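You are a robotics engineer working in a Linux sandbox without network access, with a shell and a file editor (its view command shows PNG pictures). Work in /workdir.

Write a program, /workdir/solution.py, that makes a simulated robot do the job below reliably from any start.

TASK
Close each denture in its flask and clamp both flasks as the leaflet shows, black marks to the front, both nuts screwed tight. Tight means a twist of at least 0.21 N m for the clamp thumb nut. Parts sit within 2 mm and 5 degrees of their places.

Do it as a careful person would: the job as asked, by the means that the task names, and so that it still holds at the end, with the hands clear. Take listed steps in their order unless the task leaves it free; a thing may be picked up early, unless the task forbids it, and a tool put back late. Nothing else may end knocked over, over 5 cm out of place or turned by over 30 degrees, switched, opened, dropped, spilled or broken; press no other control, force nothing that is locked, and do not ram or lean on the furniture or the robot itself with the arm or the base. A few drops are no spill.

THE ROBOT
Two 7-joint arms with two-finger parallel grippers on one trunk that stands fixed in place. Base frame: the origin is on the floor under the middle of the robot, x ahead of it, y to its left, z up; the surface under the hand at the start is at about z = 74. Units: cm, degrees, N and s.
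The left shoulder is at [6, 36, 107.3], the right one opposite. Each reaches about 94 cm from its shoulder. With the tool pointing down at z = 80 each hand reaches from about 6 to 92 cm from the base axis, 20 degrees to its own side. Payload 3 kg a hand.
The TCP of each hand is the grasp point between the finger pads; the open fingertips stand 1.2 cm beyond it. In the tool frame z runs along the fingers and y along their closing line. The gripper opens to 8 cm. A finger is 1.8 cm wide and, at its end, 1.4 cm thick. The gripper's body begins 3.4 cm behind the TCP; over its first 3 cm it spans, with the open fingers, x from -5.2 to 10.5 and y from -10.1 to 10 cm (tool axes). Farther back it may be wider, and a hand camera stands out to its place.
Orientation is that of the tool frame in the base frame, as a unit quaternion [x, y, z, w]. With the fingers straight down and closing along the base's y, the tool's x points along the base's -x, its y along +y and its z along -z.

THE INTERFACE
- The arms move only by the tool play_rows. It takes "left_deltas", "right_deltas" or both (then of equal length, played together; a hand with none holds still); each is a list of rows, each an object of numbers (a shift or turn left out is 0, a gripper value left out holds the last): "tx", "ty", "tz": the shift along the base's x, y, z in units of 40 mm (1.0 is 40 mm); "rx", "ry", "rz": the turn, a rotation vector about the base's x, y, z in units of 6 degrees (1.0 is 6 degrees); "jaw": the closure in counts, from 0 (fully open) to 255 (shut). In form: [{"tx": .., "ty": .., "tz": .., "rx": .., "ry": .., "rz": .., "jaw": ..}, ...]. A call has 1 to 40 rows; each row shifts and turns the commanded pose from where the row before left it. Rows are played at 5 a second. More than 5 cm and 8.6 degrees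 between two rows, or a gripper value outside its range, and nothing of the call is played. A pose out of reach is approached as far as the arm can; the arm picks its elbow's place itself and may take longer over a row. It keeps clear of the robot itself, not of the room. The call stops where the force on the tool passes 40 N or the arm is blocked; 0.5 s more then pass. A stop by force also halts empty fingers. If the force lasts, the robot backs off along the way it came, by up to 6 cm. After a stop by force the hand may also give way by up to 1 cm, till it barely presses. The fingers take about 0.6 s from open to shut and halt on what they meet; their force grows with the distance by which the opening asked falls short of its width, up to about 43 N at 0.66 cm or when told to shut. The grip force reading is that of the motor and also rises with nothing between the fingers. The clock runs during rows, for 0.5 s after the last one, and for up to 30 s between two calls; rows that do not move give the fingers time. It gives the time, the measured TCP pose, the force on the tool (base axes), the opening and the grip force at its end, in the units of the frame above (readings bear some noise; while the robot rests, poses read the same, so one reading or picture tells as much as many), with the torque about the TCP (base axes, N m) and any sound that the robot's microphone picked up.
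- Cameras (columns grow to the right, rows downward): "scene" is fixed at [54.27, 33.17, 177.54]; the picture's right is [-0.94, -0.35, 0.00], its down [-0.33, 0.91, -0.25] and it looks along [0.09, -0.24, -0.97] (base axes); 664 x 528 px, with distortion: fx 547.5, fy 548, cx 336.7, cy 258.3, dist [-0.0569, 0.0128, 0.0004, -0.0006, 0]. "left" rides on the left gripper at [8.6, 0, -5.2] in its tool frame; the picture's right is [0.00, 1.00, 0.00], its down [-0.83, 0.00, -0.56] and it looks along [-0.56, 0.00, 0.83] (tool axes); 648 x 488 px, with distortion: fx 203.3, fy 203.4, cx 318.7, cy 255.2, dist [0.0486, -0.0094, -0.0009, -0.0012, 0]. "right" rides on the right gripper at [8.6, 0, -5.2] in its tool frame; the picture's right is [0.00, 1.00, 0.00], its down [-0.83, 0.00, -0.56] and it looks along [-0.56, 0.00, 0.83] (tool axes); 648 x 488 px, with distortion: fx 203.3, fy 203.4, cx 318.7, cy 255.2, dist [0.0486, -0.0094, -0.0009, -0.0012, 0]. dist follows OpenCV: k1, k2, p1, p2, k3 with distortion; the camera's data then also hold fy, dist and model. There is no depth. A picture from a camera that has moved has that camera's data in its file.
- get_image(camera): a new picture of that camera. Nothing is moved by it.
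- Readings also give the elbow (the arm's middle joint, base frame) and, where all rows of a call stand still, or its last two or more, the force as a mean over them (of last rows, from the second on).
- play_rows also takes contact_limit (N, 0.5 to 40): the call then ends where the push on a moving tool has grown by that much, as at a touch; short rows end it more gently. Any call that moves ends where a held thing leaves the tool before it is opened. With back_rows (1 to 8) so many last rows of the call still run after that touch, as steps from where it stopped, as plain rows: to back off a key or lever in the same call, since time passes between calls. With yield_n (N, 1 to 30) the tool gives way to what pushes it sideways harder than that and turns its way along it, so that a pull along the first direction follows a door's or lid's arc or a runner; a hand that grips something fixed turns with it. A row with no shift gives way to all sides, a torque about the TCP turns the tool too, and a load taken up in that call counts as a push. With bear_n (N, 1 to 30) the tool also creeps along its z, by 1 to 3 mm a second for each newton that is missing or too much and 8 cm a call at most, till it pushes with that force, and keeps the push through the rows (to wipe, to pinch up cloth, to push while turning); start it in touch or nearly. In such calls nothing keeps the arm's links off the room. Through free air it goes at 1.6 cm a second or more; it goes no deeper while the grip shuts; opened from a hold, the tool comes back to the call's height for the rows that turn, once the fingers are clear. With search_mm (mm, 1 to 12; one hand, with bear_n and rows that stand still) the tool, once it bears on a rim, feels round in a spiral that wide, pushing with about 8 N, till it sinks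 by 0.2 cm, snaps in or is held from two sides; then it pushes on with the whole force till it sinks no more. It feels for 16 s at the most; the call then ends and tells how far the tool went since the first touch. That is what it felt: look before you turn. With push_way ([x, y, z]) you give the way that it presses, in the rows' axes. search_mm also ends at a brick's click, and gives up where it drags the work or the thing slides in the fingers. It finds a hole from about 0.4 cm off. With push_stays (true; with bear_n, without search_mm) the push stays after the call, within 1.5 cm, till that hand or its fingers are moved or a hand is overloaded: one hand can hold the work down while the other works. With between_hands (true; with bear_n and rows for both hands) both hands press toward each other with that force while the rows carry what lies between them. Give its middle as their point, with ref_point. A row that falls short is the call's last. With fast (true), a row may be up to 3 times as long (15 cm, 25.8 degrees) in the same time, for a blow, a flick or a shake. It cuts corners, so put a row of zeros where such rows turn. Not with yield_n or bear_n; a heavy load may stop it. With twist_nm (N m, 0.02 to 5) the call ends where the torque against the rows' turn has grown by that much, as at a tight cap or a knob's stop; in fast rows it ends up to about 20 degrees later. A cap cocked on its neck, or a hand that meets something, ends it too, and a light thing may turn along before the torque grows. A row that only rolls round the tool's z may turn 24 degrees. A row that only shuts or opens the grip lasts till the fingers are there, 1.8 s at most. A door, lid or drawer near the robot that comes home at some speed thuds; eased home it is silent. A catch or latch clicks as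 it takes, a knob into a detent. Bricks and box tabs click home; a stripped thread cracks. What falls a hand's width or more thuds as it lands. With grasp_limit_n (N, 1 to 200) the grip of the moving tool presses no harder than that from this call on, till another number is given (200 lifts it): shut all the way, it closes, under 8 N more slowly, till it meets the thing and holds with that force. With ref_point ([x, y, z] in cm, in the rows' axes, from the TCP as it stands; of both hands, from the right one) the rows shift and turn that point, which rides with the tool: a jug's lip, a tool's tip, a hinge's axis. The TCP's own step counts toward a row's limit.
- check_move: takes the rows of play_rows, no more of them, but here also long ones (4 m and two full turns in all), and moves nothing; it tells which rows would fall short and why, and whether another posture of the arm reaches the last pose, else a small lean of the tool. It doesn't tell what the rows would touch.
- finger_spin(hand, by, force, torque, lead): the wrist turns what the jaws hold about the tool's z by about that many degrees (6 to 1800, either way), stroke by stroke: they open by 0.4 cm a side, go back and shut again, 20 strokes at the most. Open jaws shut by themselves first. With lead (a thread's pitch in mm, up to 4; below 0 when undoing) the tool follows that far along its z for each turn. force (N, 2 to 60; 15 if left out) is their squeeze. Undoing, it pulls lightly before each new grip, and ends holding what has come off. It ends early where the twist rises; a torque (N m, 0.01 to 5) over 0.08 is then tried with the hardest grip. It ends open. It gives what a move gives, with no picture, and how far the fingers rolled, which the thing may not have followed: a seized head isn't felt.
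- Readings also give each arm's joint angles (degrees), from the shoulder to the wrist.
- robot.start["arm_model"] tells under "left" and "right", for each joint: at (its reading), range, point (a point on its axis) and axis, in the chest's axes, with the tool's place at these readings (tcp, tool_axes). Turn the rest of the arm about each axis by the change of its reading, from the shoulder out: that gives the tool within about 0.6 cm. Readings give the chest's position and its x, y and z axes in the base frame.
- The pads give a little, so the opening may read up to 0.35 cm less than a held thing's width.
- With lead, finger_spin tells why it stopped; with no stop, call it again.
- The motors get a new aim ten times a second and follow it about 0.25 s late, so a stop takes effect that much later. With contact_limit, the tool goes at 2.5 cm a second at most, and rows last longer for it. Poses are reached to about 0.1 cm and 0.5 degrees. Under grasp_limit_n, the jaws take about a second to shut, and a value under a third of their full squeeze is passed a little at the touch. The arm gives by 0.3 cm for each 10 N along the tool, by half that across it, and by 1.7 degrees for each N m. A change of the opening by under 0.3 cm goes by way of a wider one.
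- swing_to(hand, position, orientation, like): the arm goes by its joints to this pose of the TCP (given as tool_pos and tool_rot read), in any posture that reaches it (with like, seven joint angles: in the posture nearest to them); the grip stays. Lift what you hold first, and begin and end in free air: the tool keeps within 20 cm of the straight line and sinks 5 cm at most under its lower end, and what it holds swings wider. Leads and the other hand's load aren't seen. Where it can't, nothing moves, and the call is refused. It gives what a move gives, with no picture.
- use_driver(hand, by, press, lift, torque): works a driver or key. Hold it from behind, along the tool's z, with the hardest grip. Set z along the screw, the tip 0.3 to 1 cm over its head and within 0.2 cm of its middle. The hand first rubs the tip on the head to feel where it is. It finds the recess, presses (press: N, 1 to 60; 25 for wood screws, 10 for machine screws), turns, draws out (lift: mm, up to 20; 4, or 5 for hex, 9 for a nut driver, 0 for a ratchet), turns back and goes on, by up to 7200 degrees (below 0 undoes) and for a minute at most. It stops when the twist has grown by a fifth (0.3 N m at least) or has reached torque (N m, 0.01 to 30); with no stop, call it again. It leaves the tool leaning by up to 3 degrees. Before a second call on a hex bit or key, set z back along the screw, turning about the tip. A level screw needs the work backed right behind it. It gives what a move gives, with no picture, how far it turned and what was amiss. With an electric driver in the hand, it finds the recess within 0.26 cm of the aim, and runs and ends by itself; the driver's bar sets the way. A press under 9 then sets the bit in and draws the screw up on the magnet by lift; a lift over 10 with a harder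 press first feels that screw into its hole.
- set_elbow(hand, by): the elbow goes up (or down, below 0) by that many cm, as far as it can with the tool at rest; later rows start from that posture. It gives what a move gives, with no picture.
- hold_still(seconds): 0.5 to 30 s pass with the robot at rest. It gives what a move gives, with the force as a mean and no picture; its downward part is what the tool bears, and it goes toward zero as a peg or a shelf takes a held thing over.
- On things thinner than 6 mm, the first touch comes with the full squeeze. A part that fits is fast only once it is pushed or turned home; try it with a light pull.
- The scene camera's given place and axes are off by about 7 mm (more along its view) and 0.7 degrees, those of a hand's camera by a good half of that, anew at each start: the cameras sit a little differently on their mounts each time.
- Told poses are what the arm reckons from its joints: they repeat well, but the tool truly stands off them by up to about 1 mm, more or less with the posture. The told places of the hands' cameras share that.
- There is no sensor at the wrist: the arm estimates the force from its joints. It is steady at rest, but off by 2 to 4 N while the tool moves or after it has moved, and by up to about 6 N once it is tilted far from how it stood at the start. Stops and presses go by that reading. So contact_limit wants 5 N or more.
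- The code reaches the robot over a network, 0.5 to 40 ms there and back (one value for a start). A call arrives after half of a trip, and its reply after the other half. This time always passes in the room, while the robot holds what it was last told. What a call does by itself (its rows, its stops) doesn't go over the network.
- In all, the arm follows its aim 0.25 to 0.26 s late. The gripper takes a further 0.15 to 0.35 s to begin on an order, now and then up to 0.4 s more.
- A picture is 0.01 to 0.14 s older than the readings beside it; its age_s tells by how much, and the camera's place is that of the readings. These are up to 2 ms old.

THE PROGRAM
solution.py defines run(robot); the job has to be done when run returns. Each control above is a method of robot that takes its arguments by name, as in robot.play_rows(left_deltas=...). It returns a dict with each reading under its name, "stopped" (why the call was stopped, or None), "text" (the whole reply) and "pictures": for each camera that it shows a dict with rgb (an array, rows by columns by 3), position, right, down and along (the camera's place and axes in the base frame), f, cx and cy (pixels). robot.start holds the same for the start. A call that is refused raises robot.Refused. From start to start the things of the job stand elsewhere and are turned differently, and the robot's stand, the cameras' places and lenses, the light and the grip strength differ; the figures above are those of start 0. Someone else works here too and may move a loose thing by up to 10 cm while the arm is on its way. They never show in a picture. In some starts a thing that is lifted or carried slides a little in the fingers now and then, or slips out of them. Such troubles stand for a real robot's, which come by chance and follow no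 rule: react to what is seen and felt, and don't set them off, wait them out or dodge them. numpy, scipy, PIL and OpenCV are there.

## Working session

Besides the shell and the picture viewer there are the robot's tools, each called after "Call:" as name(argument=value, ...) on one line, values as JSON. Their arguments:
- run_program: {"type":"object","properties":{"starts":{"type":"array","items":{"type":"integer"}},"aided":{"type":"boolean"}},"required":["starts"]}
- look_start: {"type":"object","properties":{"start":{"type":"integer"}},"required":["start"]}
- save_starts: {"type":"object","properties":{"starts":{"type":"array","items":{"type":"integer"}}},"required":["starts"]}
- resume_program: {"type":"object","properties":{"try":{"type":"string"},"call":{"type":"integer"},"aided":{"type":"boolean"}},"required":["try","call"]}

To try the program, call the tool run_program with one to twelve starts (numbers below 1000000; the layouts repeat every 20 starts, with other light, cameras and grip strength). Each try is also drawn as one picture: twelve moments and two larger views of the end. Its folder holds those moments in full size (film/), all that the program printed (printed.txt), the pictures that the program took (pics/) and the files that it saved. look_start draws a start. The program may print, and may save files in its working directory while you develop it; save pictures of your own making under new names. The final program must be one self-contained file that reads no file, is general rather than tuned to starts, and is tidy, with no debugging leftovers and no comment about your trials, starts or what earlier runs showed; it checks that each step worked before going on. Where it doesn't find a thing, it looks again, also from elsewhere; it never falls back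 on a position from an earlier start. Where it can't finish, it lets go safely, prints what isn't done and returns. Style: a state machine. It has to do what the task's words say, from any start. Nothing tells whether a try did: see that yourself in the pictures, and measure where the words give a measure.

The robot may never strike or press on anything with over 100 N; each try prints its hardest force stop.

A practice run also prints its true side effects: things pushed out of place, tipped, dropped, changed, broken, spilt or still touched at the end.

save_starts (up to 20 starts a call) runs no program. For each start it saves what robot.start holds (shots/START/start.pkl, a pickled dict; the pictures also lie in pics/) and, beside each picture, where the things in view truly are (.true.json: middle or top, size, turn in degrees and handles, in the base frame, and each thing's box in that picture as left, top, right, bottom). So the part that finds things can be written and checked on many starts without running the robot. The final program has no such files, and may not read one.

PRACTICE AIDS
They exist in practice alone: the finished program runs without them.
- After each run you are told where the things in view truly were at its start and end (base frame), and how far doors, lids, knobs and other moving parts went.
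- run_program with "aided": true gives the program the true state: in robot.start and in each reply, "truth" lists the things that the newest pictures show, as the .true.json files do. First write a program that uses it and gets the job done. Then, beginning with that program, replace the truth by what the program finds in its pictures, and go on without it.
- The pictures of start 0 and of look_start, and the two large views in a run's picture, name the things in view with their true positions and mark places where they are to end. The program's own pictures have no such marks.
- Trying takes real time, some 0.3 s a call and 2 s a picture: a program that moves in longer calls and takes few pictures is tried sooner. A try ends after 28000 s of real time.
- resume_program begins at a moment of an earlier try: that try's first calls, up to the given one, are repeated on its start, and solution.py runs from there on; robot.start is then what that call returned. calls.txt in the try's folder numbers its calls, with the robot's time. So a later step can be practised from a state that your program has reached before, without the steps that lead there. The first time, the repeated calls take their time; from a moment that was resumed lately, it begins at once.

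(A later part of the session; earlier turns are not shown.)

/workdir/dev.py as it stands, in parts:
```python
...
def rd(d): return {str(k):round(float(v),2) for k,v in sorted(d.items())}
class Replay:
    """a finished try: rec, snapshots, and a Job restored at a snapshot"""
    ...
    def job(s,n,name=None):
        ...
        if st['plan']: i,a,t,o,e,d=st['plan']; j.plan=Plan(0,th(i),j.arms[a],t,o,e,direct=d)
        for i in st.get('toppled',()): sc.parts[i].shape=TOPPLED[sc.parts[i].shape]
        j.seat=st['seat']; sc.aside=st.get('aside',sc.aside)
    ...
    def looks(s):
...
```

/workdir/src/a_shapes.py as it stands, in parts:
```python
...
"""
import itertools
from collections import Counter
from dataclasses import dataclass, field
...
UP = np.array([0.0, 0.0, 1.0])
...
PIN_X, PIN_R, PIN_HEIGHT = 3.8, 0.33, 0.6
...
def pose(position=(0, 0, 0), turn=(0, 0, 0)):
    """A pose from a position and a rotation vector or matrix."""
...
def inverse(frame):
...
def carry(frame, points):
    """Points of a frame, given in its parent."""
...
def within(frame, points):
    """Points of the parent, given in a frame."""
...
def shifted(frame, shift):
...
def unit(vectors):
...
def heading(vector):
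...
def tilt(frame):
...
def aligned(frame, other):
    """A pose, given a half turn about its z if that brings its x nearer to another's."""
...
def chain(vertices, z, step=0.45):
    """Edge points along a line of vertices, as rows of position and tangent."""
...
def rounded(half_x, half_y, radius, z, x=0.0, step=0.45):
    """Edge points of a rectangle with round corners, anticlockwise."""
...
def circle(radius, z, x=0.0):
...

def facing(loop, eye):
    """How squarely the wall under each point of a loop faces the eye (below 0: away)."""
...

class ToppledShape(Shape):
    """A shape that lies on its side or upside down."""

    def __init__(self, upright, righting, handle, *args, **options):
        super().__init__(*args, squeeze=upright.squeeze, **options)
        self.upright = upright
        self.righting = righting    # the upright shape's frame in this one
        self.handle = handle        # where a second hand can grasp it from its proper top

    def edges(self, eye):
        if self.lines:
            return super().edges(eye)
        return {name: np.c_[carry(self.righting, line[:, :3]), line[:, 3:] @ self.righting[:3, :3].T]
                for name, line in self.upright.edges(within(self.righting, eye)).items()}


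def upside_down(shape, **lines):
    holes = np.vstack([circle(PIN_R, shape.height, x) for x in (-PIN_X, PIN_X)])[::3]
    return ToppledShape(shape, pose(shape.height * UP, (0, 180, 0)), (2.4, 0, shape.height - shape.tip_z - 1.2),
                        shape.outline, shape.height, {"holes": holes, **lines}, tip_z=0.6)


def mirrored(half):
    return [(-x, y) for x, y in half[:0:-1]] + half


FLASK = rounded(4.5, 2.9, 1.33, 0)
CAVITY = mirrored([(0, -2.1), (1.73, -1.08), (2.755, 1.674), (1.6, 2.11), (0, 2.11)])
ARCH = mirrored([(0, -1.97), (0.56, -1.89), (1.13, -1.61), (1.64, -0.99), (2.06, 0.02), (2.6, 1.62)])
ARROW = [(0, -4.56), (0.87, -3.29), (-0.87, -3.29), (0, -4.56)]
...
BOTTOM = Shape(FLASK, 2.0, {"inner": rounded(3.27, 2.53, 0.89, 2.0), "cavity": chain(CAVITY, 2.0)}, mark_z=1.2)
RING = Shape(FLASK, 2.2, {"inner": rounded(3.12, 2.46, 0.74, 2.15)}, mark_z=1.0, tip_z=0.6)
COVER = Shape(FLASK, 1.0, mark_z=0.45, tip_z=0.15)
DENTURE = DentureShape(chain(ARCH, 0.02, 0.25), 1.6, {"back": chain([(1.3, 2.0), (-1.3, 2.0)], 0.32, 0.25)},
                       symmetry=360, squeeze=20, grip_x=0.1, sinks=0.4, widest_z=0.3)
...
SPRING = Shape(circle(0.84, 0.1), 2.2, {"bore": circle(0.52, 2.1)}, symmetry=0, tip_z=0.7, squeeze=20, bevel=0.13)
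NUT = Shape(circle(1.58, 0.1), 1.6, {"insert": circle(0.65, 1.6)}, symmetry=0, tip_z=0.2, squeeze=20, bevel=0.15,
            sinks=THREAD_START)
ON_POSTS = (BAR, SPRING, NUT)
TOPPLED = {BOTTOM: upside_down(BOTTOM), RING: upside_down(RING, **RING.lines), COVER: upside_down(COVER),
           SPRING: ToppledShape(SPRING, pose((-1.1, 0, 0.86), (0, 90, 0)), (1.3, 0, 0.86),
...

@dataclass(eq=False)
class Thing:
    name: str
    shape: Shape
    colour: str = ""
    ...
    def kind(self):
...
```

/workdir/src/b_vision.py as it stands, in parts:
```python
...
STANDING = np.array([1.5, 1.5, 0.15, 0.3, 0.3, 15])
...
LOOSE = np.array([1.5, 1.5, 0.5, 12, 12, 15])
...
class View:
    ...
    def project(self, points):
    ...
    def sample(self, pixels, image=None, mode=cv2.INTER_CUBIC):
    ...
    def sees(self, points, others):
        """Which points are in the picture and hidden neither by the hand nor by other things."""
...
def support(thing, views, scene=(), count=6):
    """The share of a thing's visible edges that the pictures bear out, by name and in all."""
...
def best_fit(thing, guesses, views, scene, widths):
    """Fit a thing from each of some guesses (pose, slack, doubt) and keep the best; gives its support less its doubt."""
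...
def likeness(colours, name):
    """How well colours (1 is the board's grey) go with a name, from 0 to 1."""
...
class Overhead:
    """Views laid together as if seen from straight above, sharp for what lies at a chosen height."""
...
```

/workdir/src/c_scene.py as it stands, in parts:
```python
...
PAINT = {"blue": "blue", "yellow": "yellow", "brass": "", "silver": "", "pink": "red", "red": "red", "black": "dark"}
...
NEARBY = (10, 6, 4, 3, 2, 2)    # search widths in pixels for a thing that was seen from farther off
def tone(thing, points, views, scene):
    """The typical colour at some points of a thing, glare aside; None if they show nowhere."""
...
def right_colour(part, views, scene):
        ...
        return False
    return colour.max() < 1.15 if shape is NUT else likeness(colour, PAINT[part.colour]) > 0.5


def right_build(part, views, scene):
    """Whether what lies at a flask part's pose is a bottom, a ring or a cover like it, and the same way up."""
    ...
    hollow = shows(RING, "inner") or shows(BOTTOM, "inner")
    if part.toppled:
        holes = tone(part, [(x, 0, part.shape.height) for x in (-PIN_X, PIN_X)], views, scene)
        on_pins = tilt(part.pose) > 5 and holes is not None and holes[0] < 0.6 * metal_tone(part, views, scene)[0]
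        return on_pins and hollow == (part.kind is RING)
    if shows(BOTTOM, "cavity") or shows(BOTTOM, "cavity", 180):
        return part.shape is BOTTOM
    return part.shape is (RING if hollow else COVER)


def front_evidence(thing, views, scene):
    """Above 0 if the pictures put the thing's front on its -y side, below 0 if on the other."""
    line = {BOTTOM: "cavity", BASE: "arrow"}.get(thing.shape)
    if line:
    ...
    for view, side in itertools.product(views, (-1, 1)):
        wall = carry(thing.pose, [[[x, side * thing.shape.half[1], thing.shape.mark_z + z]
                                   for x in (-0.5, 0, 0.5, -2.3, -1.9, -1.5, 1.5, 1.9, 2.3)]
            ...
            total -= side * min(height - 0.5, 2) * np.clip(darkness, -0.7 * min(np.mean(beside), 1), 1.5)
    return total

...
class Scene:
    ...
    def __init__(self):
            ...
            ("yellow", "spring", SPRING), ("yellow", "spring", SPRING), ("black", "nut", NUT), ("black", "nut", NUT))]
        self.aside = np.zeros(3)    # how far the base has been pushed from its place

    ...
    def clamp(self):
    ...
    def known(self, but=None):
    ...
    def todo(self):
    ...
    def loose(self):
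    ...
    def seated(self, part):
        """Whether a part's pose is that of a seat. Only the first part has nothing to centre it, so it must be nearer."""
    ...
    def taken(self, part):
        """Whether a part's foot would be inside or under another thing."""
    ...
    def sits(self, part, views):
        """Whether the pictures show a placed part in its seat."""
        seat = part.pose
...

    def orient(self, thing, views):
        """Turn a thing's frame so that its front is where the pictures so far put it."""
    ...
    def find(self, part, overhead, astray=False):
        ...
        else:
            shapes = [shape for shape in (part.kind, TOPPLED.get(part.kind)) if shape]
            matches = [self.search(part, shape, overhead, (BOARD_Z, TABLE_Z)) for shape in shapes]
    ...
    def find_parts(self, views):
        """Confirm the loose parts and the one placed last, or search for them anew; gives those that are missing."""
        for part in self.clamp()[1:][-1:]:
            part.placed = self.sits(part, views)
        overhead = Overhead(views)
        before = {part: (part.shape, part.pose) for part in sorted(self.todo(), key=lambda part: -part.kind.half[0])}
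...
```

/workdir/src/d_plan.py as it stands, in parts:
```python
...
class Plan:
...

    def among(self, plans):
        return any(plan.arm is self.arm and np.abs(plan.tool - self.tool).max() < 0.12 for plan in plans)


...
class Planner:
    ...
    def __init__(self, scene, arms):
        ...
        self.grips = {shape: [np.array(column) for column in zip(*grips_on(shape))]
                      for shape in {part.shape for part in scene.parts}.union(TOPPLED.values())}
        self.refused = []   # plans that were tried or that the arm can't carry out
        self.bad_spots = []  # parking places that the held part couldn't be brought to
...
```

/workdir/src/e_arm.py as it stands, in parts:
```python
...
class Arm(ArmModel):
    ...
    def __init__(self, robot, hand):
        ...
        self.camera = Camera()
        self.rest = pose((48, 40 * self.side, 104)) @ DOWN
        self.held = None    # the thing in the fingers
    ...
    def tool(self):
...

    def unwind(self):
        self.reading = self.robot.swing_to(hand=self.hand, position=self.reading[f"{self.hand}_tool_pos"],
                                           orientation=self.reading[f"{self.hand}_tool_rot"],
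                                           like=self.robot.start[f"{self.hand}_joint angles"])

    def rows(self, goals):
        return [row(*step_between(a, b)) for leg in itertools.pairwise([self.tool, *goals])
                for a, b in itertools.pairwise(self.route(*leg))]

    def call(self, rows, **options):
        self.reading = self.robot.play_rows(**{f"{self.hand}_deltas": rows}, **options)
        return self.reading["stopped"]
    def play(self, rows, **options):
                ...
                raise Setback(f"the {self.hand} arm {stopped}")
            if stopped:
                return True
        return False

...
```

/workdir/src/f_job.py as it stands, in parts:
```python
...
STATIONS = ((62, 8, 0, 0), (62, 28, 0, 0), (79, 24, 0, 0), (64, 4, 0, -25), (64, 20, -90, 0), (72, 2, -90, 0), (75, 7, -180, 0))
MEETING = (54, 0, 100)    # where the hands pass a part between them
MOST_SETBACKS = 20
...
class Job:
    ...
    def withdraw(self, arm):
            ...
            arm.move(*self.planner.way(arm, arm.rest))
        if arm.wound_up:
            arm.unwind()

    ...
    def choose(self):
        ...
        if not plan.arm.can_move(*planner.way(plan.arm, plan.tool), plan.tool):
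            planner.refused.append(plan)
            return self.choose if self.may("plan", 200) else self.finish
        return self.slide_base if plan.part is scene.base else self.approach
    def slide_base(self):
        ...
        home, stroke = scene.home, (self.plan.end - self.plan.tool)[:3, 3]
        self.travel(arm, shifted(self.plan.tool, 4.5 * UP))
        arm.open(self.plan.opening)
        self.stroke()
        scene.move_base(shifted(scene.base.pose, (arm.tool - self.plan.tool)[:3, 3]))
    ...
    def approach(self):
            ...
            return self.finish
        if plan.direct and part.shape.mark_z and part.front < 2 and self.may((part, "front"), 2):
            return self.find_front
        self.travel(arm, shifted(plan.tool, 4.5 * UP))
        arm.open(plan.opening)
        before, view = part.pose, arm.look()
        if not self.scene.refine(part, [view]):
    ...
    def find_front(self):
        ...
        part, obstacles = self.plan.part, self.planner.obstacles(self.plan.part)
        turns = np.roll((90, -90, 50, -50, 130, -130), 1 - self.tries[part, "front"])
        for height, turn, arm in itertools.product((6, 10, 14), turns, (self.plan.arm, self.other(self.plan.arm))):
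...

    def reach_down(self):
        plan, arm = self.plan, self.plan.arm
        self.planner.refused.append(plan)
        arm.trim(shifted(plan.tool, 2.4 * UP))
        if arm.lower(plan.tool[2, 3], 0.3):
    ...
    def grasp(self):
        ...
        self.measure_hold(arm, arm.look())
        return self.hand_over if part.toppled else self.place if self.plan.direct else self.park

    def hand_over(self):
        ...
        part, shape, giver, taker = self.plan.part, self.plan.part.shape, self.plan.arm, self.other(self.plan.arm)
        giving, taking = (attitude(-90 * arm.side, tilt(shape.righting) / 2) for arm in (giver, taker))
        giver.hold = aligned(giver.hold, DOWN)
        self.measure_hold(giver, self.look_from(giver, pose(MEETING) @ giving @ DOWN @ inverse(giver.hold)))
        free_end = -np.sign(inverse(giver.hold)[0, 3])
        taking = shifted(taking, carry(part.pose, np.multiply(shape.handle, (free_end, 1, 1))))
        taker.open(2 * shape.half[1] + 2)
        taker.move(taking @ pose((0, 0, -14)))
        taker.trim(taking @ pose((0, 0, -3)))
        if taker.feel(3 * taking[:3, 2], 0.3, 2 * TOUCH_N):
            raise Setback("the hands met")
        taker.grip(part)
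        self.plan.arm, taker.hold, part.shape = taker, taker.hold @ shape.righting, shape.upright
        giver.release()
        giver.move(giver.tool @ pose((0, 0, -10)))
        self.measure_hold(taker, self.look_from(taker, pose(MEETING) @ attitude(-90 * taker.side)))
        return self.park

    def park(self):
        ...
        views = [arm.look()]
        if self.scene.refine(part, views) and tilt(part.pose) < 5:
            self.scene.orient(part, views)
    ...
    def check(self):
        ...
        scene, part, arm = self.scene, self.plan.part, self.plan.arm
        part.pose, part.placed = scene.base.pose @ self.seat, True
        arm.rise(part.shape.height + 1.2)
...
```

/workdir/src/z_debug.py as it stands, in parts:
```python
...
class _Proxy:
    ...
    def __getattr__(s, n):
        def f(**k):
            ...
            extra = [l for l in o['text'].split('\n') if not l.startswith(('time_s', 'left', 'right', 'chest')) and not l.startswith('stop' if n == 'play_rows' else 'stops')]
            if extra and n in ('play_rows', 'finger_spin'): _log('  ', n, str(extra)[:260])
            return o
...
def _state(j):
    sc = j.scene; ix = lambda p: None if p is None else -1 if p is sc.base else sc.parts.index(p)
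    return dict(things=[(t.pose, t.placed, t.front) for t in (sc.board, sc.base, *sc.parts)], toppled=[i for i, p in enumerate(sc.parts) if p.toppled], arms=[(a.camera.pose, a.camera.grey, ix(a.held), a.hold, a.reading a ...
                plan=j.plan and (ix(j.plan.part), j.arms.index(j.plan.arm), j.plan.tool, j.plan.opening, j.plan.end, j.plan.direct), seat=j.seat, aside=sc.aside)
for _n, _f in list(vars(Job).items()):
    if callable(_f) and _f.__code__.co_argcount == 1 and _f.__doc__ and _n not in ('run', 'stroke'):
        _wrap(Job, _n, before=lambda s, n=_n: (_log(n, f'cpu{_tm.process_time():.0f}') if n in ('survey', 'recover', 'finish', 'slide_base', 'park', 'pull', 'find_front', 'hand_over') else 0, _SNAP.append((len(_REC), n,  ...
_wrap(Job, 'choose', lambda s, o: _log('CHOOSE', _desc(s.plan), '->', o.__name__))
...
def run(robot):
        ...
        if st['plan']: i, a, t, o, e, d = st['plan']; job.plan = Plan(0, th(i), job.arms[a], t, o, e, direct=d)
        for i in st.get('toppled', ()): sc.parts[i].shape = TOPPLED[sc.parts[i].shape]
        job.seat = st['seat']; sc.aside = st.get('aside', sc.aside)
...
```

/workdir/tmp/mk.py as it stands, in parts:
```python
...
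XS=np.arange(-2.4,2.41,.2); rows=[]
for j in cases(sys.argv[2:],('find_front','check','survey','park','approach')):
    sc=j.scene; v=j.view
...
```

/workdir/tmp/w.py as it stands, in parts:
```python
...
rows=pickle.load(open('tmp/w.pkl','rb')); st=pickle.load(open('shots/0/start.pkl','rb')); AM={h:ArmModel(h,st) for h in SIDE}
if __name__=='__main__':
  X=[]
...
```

View /workdir/tmp/a.png

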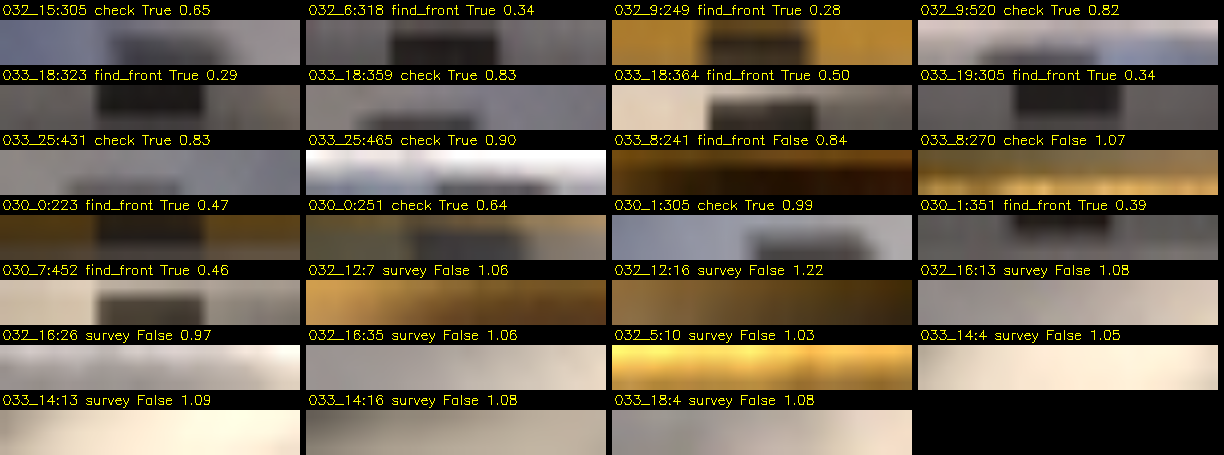

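```bash
cd /workdir && cp -r src tmp/src_1950 && cat > tmp/a.py <<'E'
from tmp.ed import ed
ed('a',
'import itertools\n','import contextlib\nimport itertools\n',
('class ToppledShape','def mirrored'),'''class ToppledShape(Shape):
    """A shape that lies on its side or upside down."""

    def __init__(self, upright, righting, handle, *args, **options):
        super().__init__(*args, squeeze=upright.squeeze, **options)
        self.upright, self.channels = upright, upright.channels
        self.righting = righting    # the upright shape's frame in this one
        self.handle = handle        # where a second hand can grasp it from its proper top, if anywhere

    def edges(self, eye):
        if tilt(self.righting) > 135:
            return super().edges(eye)
        return {name: transferred(self.righting, line)
                for name, line in self.upright.edges(within(self.righting, eye)).items()}


def upside_down(shape, **lines):
    holes = np.vstack([circle(PIN_R, shape.height, x) for x in (-PIN_X, PIN_X)])[::3]
    return ToppledShape(shape, pose(shape.height * UP, (0, 180, 0)), (2.4, 0, shape.height - shape.tip_z - 1.2),
                        shape.outline, shape.height, {"holes": holes, **lines}, tip_z=0.6)


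def on_its_side(shape, handle, **options):
    radius, length = shape.half[0], shape.height
    return ToppledShape(shape, pose((-length / 2, 0, radius), (0, 90, 0)), handle,
                        rounded(length / 2, radius, 0.1, 0, step=0.15), 2 * radius, widest_z=radius, **options)


''',
'def facing(loop','''def transferred(frame, loop):
    return np.c_[carry(frame, loop[:, :3]), loop[:, 3:] @ frame[:3, :3].T]


def facing(loop''',
('TOPPLED = {','\n\n@dataclass(eq=False)\nclass Thing'),'''CROSSWISE = [[0, 1, 0], [1, 0, 0], [0, 0, -1]]    # upside down, with length and width swapped
TOPPLED = [upside_down(BOTTOM), upside_down(RING, **RING.lines), upside_down(COVER),
           on_its_side(SPRING, (1.3, 0, 0.84), tip_z=0.15, grip_x=1.15), on_its_side(NUT, None, tip_z=0.8, grip_x=0),
           ToppledShape(NUT, pose(NUT.height * UP, CROSSWISE), (0, 0, 0.2), NUT.outline, NUT.height,
                        {"hole": circle(0.43, NUT.height)}, symmetry=0, tip_z=0.2)]
''')
ed('c',
'return colour.max() < 1.15 if shape is NUT else likeness(colour, PAINT[part.colour]) > 0.5\n','''return colour.max() < 1.15 if part.kind is NUT else likeness(colour, PAINT[part.colour]) > 0.5


def brassiness(nut, views, scene):
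    """How much yellower a nut's upper face is round its hole than farther out."""
    inner, outer = (tone(nut, circle(radius, NUT.height)[:, :3], views, scene) for radius in (0.56, 1.1))
    return 0.0 if inner is None or outer is None else (inner / inner.mean() - outer / outer.mean()) @ [1, 0, -1]
''',
("        wall = carry(thing.pose, [[[x, side","    return total"),'''        wall = carry(thing.pose, [[[half * x, side * thing.shape.half[1], thing.shape.mark_z + z]
                                   for half in (-1, 1) for x in (0.2, 0.4, 0.6, 1.2, 1.4, 1.6)] for z in (-0.25, 0, 0.25)])
        pixels = view.project(wall)
        along, up = unit(pixels[1, 2] - pixels[1, 0]), pixels[2, 0] - pixels[0, 0]
        height = abs(along[0] * up[1] - along[1] * up[0])
        if height > 0.8 and side * within(thing.pose, view.pose[:3, 3])[1] > 4 and view.sees(wall[1], scene).all():
            inside, beside = view.sample(pixels)[..., 0].reshape(3, 2, 2, 3).mean(axis=3).T
            shade = (inside / beside.clip(0.01)).max(axis=0).min()    # unlike a reflection, the mark ends sharply on both sides
            darkness = (np.interp(height, (1.5, 3.5), (0.92, 0.72)) - shade) / 0.18
            total -= side * min(height - 0.5, 2) * np.clip(darkness, -0.7 * min(beside.mean(), 1), 1.5)
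''',
"        self.aside = np.zeros(3) ","        self.latest = None          # the part that was put in last\n        self.aside = np.zeros(3) ",
('        """Whether the pictures show a placed part in its seat."""','    def orient'),'''        """Whether the pictures show a placed part in its seat, the right way round."""
        seat, part.front = part.pose, min(part.front, 0.5)
        score = best_fit(part, [(seat, STANDING, 0), (seat, LOOSE, 0.05)], views, self.known(part), NEARBY[1:])
        self.orient(part, views)
        sits, part.pose = score > 0.4 and self.seated(part), aligned(seat, part.pose)
        return sits

    def recognise(self, part, views):
        """Whether what lies at a part's pose is no other known thing, and has the part's colour and build."""
        scene = self.known(part)
        if self.taken(part) or not right_colour(part, views, scene):
            return False
        if part.kind is NUT and not part.shape.symmetry:
            return (brassiness(part, views, scene) < 0.1) == part.toppled
        return not part.kind.mark_z or right_build(part, views, scene)

''',
"shapes = [shape for shape in (part.kind, TOPPLED.get(part.kind)) if shape]","shapes = [part.kind] + [shape for shape in TOPPLED if shape.upright is part.kind]",
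'''        for part in self.clamp()[1:][-1:]:
            part.placed = self.sits(part, views)
''','''        if self.latest and self.latest.placed:
            self.latest.placed = self.sits(self.latest, views)
''')
ed('d',
'''    def among(self, plans):
        return any(plan.arm is self.arm and np.abs(plan.tool - self.tool).max() < 0.12 for plan in plans)
''','''    def among(self, refusals):
        return any(plan.arm is self.arm and np.all(np.abs(plan.tool - self.tool) < (0.12, 0.12, 0.12, distance))
                   for plan, distance in refusals)
''',
"union(TOPPLED.values())","union(TOPPLED)",
"self.refused = []   # plans that were tried or that the arm can't carry out","self.refused = []    # plans not to be made again, each with the distance within which others count as the same")
ed('e',
"pose((48, 40 * self.side, 104))","pose((66, 46 * self.side, 101))",
("    def unwind(self):","    def rows("),'''    def unwind(self):
        """Get back to a posture like the first, as far as the robot finds a way."""
        with contextlib.suppress(self.robot.Refused):
            self.reading = self.robot.set_elbow(hand=self.hand, by=20)
        with contextlib.suppress(self.robot.Refused):
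            if self.wound_up:
                self.reading = self.robot.swing_to(hand=self.hand, position=self.reading[f"{self.hand}_tool_pos"],
                                                   orientation=self.reading[f"{self.hand}_tool_rot"],
                                                   like=self.robot.start[f"{self.hand}_joint angles"])

''',
'''            if stopped:
                return True
''','''            if "leant on" in self.reading["text"]:
                raise Setback(f"the {self.hand} arm touched something")
            if stopped:
                return True
''')
ed('f',
"MEETING = (54, 0, 100) ","MEETING = (62, 0, 103) ",
"        if arm.wound_up:\n            self.withdraw(arm)","        if arm.wound_up and not arm.held:\n            self.withdraw(arm)",
"            planner.refused.append(plan)\n            return self.choose if","            planner.refused.append((plan, 0.12))\n            return self.choose if",
"        self.travel(arm, shifted(self.plan.tool, 4.5 * UP))\n        arm.open(self.plan.opening)\n","        self.hover()\n",
"        self.travel(arm, shifted(plan.tool, 4.5 * UP))\n        arm.open(plan.opening)\n","        self.hover()\n",
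'self.may((part, "front"), 2)','self.may((part, "front"), 3)',
"(90, -90, 50, -50, 130, -130)","(90, 50, -90, 130, -50, -130)",
"    def reach_down(self):\n        plan, arm = self.plan, self.plan.arm\n        self.planner.refused.append(plan)\n",'''    def hover(self):
        """Bring the hand over the planned pose; should that fail, the plan and all like it stay refused."""
        self.planner.refused.append((self.plan, 2.0))
        self.travel(self.plan.arm, shifted(self.plan.tool, 4.5 * UP))
        self.planner.refused.pop()
        self.plan.arm.open(self.plan.opening)

    def reach_down(self):
        plan, arm = self.plan, self.plan.arm
        self.planner.refused.append((plan, 0.12))
''',
"        return self.hand_over if part.toppled else self.place if self.plan.direct else self.park\n",'''        if part.toppled:
            return self.hand_over if part.shape.handle else self.tip_over
        return self.place if self.plan.direct else self.park

    def tip_over(self):
        """Have a part that stood on its edge set down so far aslant that it comes to lie flat."""
        part, arm = self.plan.part, self.plan.arm
        middle, lean = carry(arm.hold, UP * part.shape.height / 2), attitude(0, -50 if tilt(DOWN @ arm.hold) < 17 else 22)
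        arm.hold = pose(middle) @ inverse(lean) @ pose(-np.hypot(*part.shape.half) * UP)
        part.shape = part.kind
        return self.park
''',
("        giving, taking = (attitude(","        giver.release()"),'''        giving, taking = (attitude(-90 * arm.side, tilt(shape.righting) / 2) for arm in (giver, taker))
        if np.array_equal(shape.righting[:3, :3], CROSSWISE):
            giving = attitude(0, 0, -90 * giver.side)
        else:
            giver.hold = aligned(giver.hold, DOWN)
        offered = pose(MEETING) @ giving @ DOWN @ inverse(aligned(giver.hold, DOWN))
        self.measure_hold(giver, self.look_from(giver, offered))
        free_end = -np.sign(inverse(giver.hold)[0, 3]) if shape.symmetry == 180 else 1
        taking = shifted(taking, carry(part.pose, np.multiply(shape.handle, (free_end, 1, 1))))
        taker.open(2 * part.kind.half[1] + 2)
        taker.move(taking @ pose((0, 0, -22)))
        taker.trim(taking @ pose((0, 0, -3)))
        if taker.feel(3 * taking[:3, 2], 0.3, 2 * TOUCH_N):
            raise Setback("the hands met")
        taker.grip(Thing(part.name, part.kind, pose=part.pose @ shape.righting))
        self.plan.arm, taker.held, part.shape = taker, part, part.kind
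''',
"        if self.scene.refine(part, views) and tilt(part.pose) < 5:","        if part.shape is not NUT and self.scene.refine(part, views) and tilt(part.pose) < 5:",
"part.pose, part.placed = scene.base.pose @ self.seat, True","part.pose, part.placed, scene.latest = scene.base.pose @ self.seat, True, part")
ed('z',"toppled=[i for i, p in enumerate(sc.parts) if p.toppled]","toppled={i: TOPPLED.index(p.shape) for i, p in enumerate(sc.parts) if p.toppled}",
"for i in st.get('toppled', ()): sc.parts[i].shape = TOPPLED[sc.parts[i].shape]","for i in st.get('toppled', ()): sc.parts[i].shape = TOPPLED[st['toppled'][i]]",
"('run', 'stroke')","('run', 'stroke', 'hover')","'find_front', 'hand_over')","'find_front', 'hand_over', 'tip_over')",
"if extra and n in ('play_rows', 'finger_spin')","if n in ('set_elbow', 'swing_to'): _log('UNWIND', n, o[k['hand'] + '_joint angles'], extra)\n            if extra and n in ('play_rows', 'finger_spin')")
s=open('dev.py').read().replace("sc.parts[i].shape=TOPPLED[sc.parts[i].shape]","sc.parts[i].shape=TOPPLED[st['toppled'][i]] if isinstance(st['toppled'],dict) else [t for t in TOPPLED if t.upright is sc.parts[i].shape][0]"); open('dev.py','w').write(s)
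s=open('ev').read().replace('"SETBACK|','"SETBACK|UNWIND|hand_over|tip_over|'); open('ev','w').write(s)
E
./py tmp/a.py && cat > tmp/b.py <<'E'
from tmp.held import *
def survey(R,end):
    ns=[n for n,s in R.looks() if s=='survey' and n<=end][-14:]; j=R.job(ns[-1],'look'); vs=[]
    for n in ns:
        k=R.job(n,'look'); k.view.camera=[a for a in j.arms if a.hand==k.arm.hand][0].camera; vs.append(k.view)
    return j,vs
if __name__=='__main__':
  for run,end in (('033_start13',652),('033_start25',640)):
    R=Replay(run); j,vs=survey(R,end); sc=j.scene; print(sc.find_parts(vs))
    for p in sc.todo():
        print(run,p.name,p.toppled and TOPPLED.index(p.shape),p.middle,tilt(p.pose),heading(p.pose[:3,0]),rd(support(p,vs,sc.known(p))),brassiness(p,vs,sc.known(p)))
        pl=j.planner.first_move(p,set(sc.loose()),False); print(pl and (pl.cost,pl.arm.hand,pl.end is None,tilt(DOWN@pl.tool)))
  out={}
  for j in cases(['032_*','033_*'],('approach','park')):
    p=j.plan.part
    if p.shape is NUT and j.scene.refine(p,[j.view]):
        out.setdefault(j.state,[]).append(brassiness(p,[j.view],j.scene.known(p)))
        if j.state=='park':
            m=p.middle; ok=j.scene.find(p,Overhead([j.view],m[:2]-16,m[:2]+16)); print(j.tag,ok,p.toppled,ok and p.middle-m)
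  for d in sorted(glob.glob('runs/03[23]_*')):
    R=Replay(d[5:]); j,vs=survey(R,46); k=[x for x in R.snaps if x[1]=='choose'][0]; J=R.job(k[0],'choose')
    for a,b in zip(j.arms,J.arms): a.camera.pose=b.camera.pose
    out.setdefault('survey',[]).extend(brassiness(p,vs,J.scene.known(p)) for p in J.scene.loose() if p.shape is NUT)
  for k in out: print(k,np.sort(out[k]))
E
./py tmp/b.py
```

```text
[]
033_start13 black nut 4 [87.83 -8.02 75.56] 0.048925303829385466 5.932348707802489 {'all': 0.7, 'flanks': 0.79, 'foot': 0.56, 'insert': 0.65, 'rim': 0.85} 0.04561704397201538
(np.float64(29.7746148647246), 'right', True, np.float64(29.95107803269406))
[]
033_start25 black nut 5 [ 77.26 -16.95  75.58] 0.010096983549595158 7.8317020089147835 {'all': 0.94, 'flanks': 0.98, 'foot': 0.97, 'hole': 0.91, 'rim': 0.93} -0.013483107089996338
(np.float64(0.010707710818303155), 'right', True, np.float64(0.010096983549595158))
033_start25 black nut False [78.94 -7.22 75.6 ] 0.01407608993981932 -95.25318021205821 {'all': 0.75, 'flanks': 0.93, 'foot': 0.87, 'insert': 0.51, 'rim': 0.89} 0.14716482162475586
(np.float64(5.3888197032986795), 'right', True, np.float64(0.014076090017496724))
032_11:521 True False [-0. -0. -0.]
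032_12:714 True False [-0.  0. -0.]
032_15:495 True False [ 0. -0. -0.]
032_16:606 True False [ 0.17 -0.21 -0.93]
032_5:606 True False [-0.01 -0.    0.  ]
032_5:685 True False [ 0. -0. -0.]
032_6:482 True False [-0.  0.  0.]
032_9:650 True False [-0. -0. -0.]
033_18:693 True False [ 0. -0. -0.]
033_18:745 True False [-0.  0. -0.]
033_19:608 True False [ 0. -0. -0.]
033_25:66 True False [ 0. -0. -0.]
033_4:562 True False [0.01 0.   0.  ]
033_8:135 True False [ 0.  0. -0.]
approach [0.04 0.16 0.17 0.18 0.19 0.2  0.2  0.2  0.21 0.21 0.21 0.22 0.22 0.27 0.27 0.27 0.27 0.27 0.28 0.28 0.28 0.28 0.28 0.28 0.29 0.29 0.3  0.3  0.3  0.31 0.31 0.31 0.32 0.32 0.32 0.34 0.35 0.36 0.37]
park [0.18 0.19 0.19 0.21 0.22 0.27 0.27 0.28 0.29 0.31 0.31 0.32 0.32 0.44]
survey [0.1  0.12 0.12 0.14 0.15 0.15 0.15 0.17 0.17 0.17 0.17 0.17 0.17 0.17 0.17 0.17 0.17 0.17 0.17 0.18 0.18 0.18 0.18 0.18 0.19 0.19 0.19 0.2  0.2  0.21 0.21 0.22]
```

```bash
cd /workdir && cp tmp/b.py tmp/sv.py && cat > tmp/a.py <<'E'
from tmp.ed import ed
ed('c',"< 0.1) == part.toppled","< 0.07) == part.toppled")
ed('a',"ARROW = [","PALATE = ARCH + [(1.5, 2.0), (-1.5, 2.0), ARCH[0]]\nARROW = [",
'''symmetry=0, tip_z=0.2)]
''','''symmetry=0, tip_z=0.2),
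           ToppledShape(DENTURE, pose((-1, 0, DENTURE.height), CROSSWISE), (-1, 0, 0), chain([(y - 1, x) for x, y in PALATE[::-1]], 0, 0.25),
                        DENTURE.height, symmetry=360, tip_z=0.3, grip_x=0)]
''')
ed('z',"    try: _MAIN(job)","    try:\n        if 'scenario' in globals(): scenario(job)\n        if not globals().get('_ONLY'): _MAIN(job)")
E
./py tmp/a.py; cat > tmp/scen.py <<'E'

def _take(job, part):
    pl = job.planner.grasp(part, part.pose, job.planner.obstacles(part))
    if not pl or pl.cost > 6: _log('SKIP', part.name); return None
    job.plan = pl; job.approach(); job.grasp(); return pl.arm
def _flip(job, i):
    part = job.scene.parts[i]; giver = _take(job, part)
    if not giver: return
    taker = job.other(giver); T = [t for t in TOPPLED if t.upright is part.kind][-1]
    job.measure_hold(giver, job.look_from(giver, pose(MEETING) @ attitude(0, 0, -90 * giver.side) @ DOWN @ inverse(aligned(giver.hold, DOWN))))
    P = part.pose @ inverse(T.righting); taking = shifted(attitude(-90 * taker.side, 90), carry(P, (0, 0, T.tip_z + 1.2)))
    taker.open(2 * T.half[1] + 2); taker.move(taking @ pose((0, 0, -22))); taker.trim(taking @ pose((0, 0, -3))); taker.look(); taker.feel(3 * taking[:3, 2], 0.3, 12)
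    taker.grip(Thing(part.name, T, pose=P)); job.plan.arm, taker.held, part.shape = taker, part, T
    giver.release(); giver.move(giver.tool @ pose((0, 0, -10)))
    job.measure_hold(taker, job.look_from(taker, pose(MEETING) @ attitude(-90 * taker.side)))
    where = next(job.planner.free_spots(taker, [], 2)); tool = where @ inverse(taker.hold)
    job.travel(taker, shifted(tool, 1.5 * UP)); taker.lower(tool[2, 3] - 1); taker.release(); part.pose = where; taker.rise(4); taker.look()
def _lay(job, i, pitch=-62):
    """lay a spring or nut on its side"""
    part = job.scene.parts[i]; o, g, w = job.planner.grips[part.shape]; keep = job.planner.grips[part.shape]
    m = g[:, 2, 0] < -0.1; job.planner.grips[part.shape] = [o[m] * 0, g[m], w[m]]
    arm = _take(job, part); job.planner.grips[part.shape] = keep
    if not arm: return
    T = [t for t in TOPPLED if t.upright is part.kind][0]
    arm.hold = pose(carry(arm.hold, UP * part.shape.height / 2)) @ inverse(attitude(0, pitch)) @ pose(-3.0 * UP); part.shape = T
    where = next(job.planner.free_spots(arm, [], 3)); job.travel(arm, where @ inverse(arm.hold)); arm.open(6); part.pose = where; arm.rise(6); arm.look()
def _drop(job, i, at, pitch=0, roll=0):
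    part = job.scene.parts[i]; arm = _take(job, part)
    if not arm: return
    if np.ndim(at) == 0: at = next(job.planner.free_spots(arm, [], 2))[:3, 3] + at * UP
    else: at = carry(job.scene.base.pose, at)
    job.travel(arm, pose(at) @ attitude(0, pitch, roll)); arm.open(8); part.pose = None; arm.rise(4); arm.look()
def _do(job, *steps):
    job.survey()
    for f, *a in steps:
        try: f(job, *a)
        except Setback as e: job.recover()
    for f, i, *a in steps: p = job.scene.parts[i]; p.shape = p.kind
    job.tries.clear(); job.planner.refused.clear(); _log('SCENARIO DONE')
E
for s in 0 1 2 4 6 10 11 15 19; do d=$(ls -d runs/03*_start$s runs/028_start$s 2>/dev/null| tail -1); echo $s $(grep CHOOSE $d/log.txt | grep -E "denture|spring|nut" | awk '{for(i=1;i<=NF;i++) if($i ~ /^c[0-9]+$/) printf "%s:%s ", substr($4,1,3), $i}'); done
```

```text
0 den:c11 den:c4 spr:c3 spr:c4 nut:c4 nut:c22 nut:c8 nut:c8
1 nut:c4 spr:c13 den:c10 den:c10 nut:c2 spr:c3 spr:c23 spr:c3 nut:c4 nut:c22 nut:c9 nut:c9
2 spr:c109 spr:c109 den:c11 den:c11 den:c4 spr:c3 spr:c5 nut:c4 nut:c22 nut:c5 nut:c5 nut:c5
4 den:c10 den:c10 den:c10 spr:c3 spr:c3 nut:c11 nut:c33 nut:c7 nut:c7
6 den:c11 den:c5 spr:c3 spr:c4 nut:c5 nut:c35 nut:c5 nut:c5
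10 spr:c4 spr:c15 den:c11 den:c5 spr:c3 spr:c6 spr:c6 nut:c4 nut:c7 nut:c7 nut:c7
11 den:c11 den:c5 spr:c3 spr:c4 nut:c5 nut:c24 nut:c5 nut:c5
15 spr:c8 den:c20 den:c12 den:c5 spr:c3 spr:c5 nut:c3 nut:c23 nut:c4 nut:c4
19 den:c10 den:c5 spr:c4 spr:c4 spr:c35 spr:c4 nut:c3 nut:c22 nut:c5 nut:c5
```

```bash
cd /workdir && EXTRA="$(cat tmp/scen.py)
_ONLY=True
def scenario(job):
    _do(job, (_flip,1),(_drop,5,13,-60),(_flip,11),(_drop,12,12,-60),(_drop,9,8,-30),(_drop,10,8,-30))
    job.survey()
" ./build
```

```text
2020 solution.py
```

Call:
run_program(starts=[26,30,31], aided=true)

```text
start 26: the program ran to its end; ended at 278 s after 177 calls; force stops 0; side effects: none; picture: runs/034_start26/film.png
truly, at the start (base frame, cm): brass flask bottom middle [57.0, 18.7, 76.1], turned -45.0 degrees; pink denture middle [73.5, 31.0, 75.6], turned -90.0 degrees; brass flask ring middle [63.5, 32.0, 76.2], turned -90.0 degrees; brass flask cover middle [68.9, 18.2, 75.6], turned 0.0 degrees; silver flask bottom middle [54.7, -25.5, 75.9], turned 81.0 degrees; red denture middle [73.5, -24.0, 75.6], turned -90.0 degrees; silver flask ring middle [64.6, 2.1, 76.2], turned -89.0 degrees; silver flask cover middle [61.6, -12.0, 75.6], turned 55.0 degrees; blue press bar middle [57.3, 3.7, 75.3], turned -95.0 degrees; yellow clamp spring middle [53.0, 28.2, 75.1], turned 105.0 degrees; yellow clamp spring middle [79.6, 31.3, 75.9], turned 96.0 degrees; clamp thumb nut middle [83.8, -4.8, 75.6], turned 20.0 degrees; clamp thumb nut middle [82.0, -18.5, 75.6], turned -90.0 degrees; flask clamp base middle [74.0, 3.5, 83.0], turned -90.0 degrees; grey parts board middle [71.0, 3.5, 75.0], turned -90.0 degrees; flask clamp leaflet middle [102.4,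 -8.1, 87.3], turned -94.0 degrees
truly, at the end (base frame, cm): brass flask bottom middle [57.0, 18.7, 76.1], turned -45.0 degrees; pink denture middle [74.9, -11.0, 75.6], turned -30.0 degrees; brass flask ring middle [63.5, 32.0, 76.2], turned -90.0 degrees; brass flask cover middle [68.9, 18.2, 75.6], turned 0.0 degrees; silver flask bottom middle [54.7, -25.5, 75.9], turned 81.0 degrees; red denture middle [82.1, -18.5, 77.2], turned -121.0 degrees; silver flask ring middle [64.6, 2.1, 76.2], turned -89.0 degrees; silver flask cover middle [61.6, -12.0, 75.6], turned 55.0 degrees; blue press bar middle [57.3, 3.7, 75.3], turned -95.0 degrees; yellow clamp spring middle [73.4, 28.9, 75.6], turned 82.0 degrees; yellow clamp spring middle [76.1, 29.0, 75.6], turned 82.0 degrees; clamp thumb nut middle [83.8, -4.8, 75.6], turned 20.0 degrees; clamp thumb nut middle [82.0, -18.5, 75.6], turned -90.0 degrees; flask clamp base middle [74.0, 3.5, 83.0], turned -90.0 degrees; grey parts board middle [71.0, 3.5, 75.0], turned -90.0 degrees; folded teal t-shirt middle [75.1, 55.3, 76.9], turned -89.0 degrees

start 30: the program ran to its end; ended at 255 s after 165 calls; force stops 0; side effects: none; picture: runs/034_start30/film.png
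truly, at the start (base frame, cm): brass flask bottom middle [64.9, 15.8, 76.1], turned 179.0 degrees; pink denture middle [73.5, 26.0, 75.6], turned -90.0 degrees; brass flask ring middle [56.9, 26.6, 76.2], turned 70.0 degrees; brass flask cover middle [75.5, 15.8, 75.6], turned 70.0 degrees; silver flask bottom middle [60.5, -18.6, 76.1], turned 109.0 degrees; red denture middle [73.7, -30.8, 75.6], turned 9.0 degrees; silver flask ring middle [63.5, -30.0, 76.2], turned -90.0 degrees; silver flask cover middle [73.1, -20.5, 75.6], turned -93.0 degrees; blue press bar middle [59.6, -2.4, 75.3], turned 171.0 degrees; yellow clamp spring middle [83.6, -10.9, 75.9], turned -179.0 degrees; yellow clamp spring middle [89.7, -8.3, 75.1], turned 84.0 degrees; clamp thumb nut middle [83.5, -20.3, 75.6], turned -15.0 degrees; clamp thumb nut middle [82.5, -25.8, 75.6], turned -135.0 degrees; teal t-shirt middle [68.6, -55.0, 78.5], its own corners (two of the hem, then the upper outer ends) [[73.0, -41.4, 74.6], [70.4, -55.0, 74.5], [60.9, -46.4, 74.7], [76.5, -48.0, 74.5]], the middle of its top edge [67.7, -69.0, 75.3], 13% lying open; flask clamp base middle [74.0, -1.5, 83.0], turned -90.0 degrees; grey parts board middle [71.0, -1.5, 75.0], turned -90.0 degrees
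truly, at the end (base frame, cm): brass flask bottom middle [64.9, 15.8, 76.1], turned 179.0 degrees; pink denture middle [58.2, 8.3, 75.6], turned 0.0 degrees; brass flask ring middle [56.9, 26.6, 76.2], turned 70.0 degrees; brass flask cover middle [75.5, 15.8, 75.6], turned 70.0 degrees; silver flask bottom middle [60.5, -18.6, 76.1], turned 109.0 degrees; red denture middle [82.5, -25.7, 77.2], turned 49.0 degrees; silver flask ring middle [63.5, -30.0, 76.2], turned -90.0 degrees; silver flask cover middle [73.1, -20.5, 75.6], turned -93.0 degrees; blue press bar middle [59.6, -2.4, 75.3], turned 171.0 degrees; yellow clamp spring middle [83.6, -10.9, 75.9], turned -179.0 degrees; yellow clamp spring middle [89.7, -8.3, 75.1], turned 84.0 degrees; clamp thumb nut middle [61.8, -9.4, 75.6], turned -63.0 degrees; clamp thumb nut middle [82.5, -25.8, 75.6], turned -135.0 degrees; flask clamp base middle [74.0, -1.5, 83.0], turned -90.0 degrees; grey parts board middle [71.0, -1.5, 75.0], turned -90.0 degrees; folded teal t-shirt middle [75.2, 50.2, 76.9], turned -89.0 degrees
Not found: black nut

start 31: the program ran to its end; ended at 299 s after 186 calls; force stops 0; side effects: none; picture: runs/034_start31/film.png
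truly, at the start (base frame, cm): brass flask bottom middle [83.3, -1.2, 76.1], turned 92.0 degrees; pink denture middle [73.5, 31.0, 75.6], turned -90.0 degrees; brass flask ring middle [55.8, 29.0, 76.2], turned 17.0 degrees; brass flask cover middle [62.3, 18.4, 75.6], turned 117.0 degrees; silver flask bottom middle [55.6, -15.9, 76.0], turned 91.0 degrees; red denture middle [73.5, -24.0, 75.6], turned -90.0 degrees; silver flask ring middle [63.5, -25.0, 76.2], turned -90.0 degrees; silver flask cover middle [85.5, 12.7, 75.6], turned 125.0 degrees; blue press bar middle [59.0, -0.7, 75.3], turned 18.0 degrees; yellow clamp spring middle [79.6, 29.0, 75.9], turned -147.0 degrees; yellow clamp spring middle [83.3, 33.2, 75.9], turned -123.0 degrees; clamp thumb nut middle [83.2, -10.8, 75.6], turned 46.0 degrees; clamp thumb nut middle [82.0, -18.5, 75.6], turned -90.0 degrees; grey parts board middle [71.0, 3.5, 75.0], turned -90.0 degrees; flask clamp base middle [74.0, 3.5, 83.0], turned -90.0 degrees; teal t-shirt middle [68.6, -50.0, 78.5], its own corners (two of the hem, then the upper outer ends) [[73.0, -36.4, 74.6], [70.4, -50.0, 74.5], [60.9, -41.4, 74.7], [76.5, -43.0, 74.5]], the middle of its top edge [67.7, -64.0, 75.3], 13% lying open
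truly, at the end (base frame, cm): brass flask bottom middle [83.3, -1.2, 76.1], turned 92.0 degrees; pink denture middle [66.2, -10.6, 75.6], turned 1.0 degrees; brass flask ring middle [55.8, 29.0, 76.2], turned 17.0 degrees; brass flask cover middle [62.3, 18.4, 75.6], turned 117.0 degrees; silver flask bottom middle [55.6, -15.9, 76.0], turned 91.0 degrees; red denture middle [82.0, -18.7, 77.2], turned -120.0 degrees; silver flask ring middle [63.5, -25.0, 76.2], turned -90.0 degrees; silver flask cover middle [85.5, 12.7, 75.6], turned 125.0 degrees; blue press bar middle [59.0, -0.7, 75.3], turned 18.0 degrees; yellow clamp spring middle [83.3, 33.0, 78.1], turned -143.0 degrees; yellow clamp spring middle [83.3, 33.2, 75.9], turned -123.0 degrees; clamp thumb nut middle [64.5, -44.3, 79.4], turned -119.0 degrees; clamp thumb nut middle [82.0, -18.5, 75.6], turned -90.0 degrees; flask clamp base middle [74.0, 3.5, 83.0], turned -90.0 degrees; grey parts board middle [71.0, 3.5, 75.0], turned -90.0 degrees; folded teal t-shirt middle [75.2, 55.2, 76.9], turned -89.0 degrees
```

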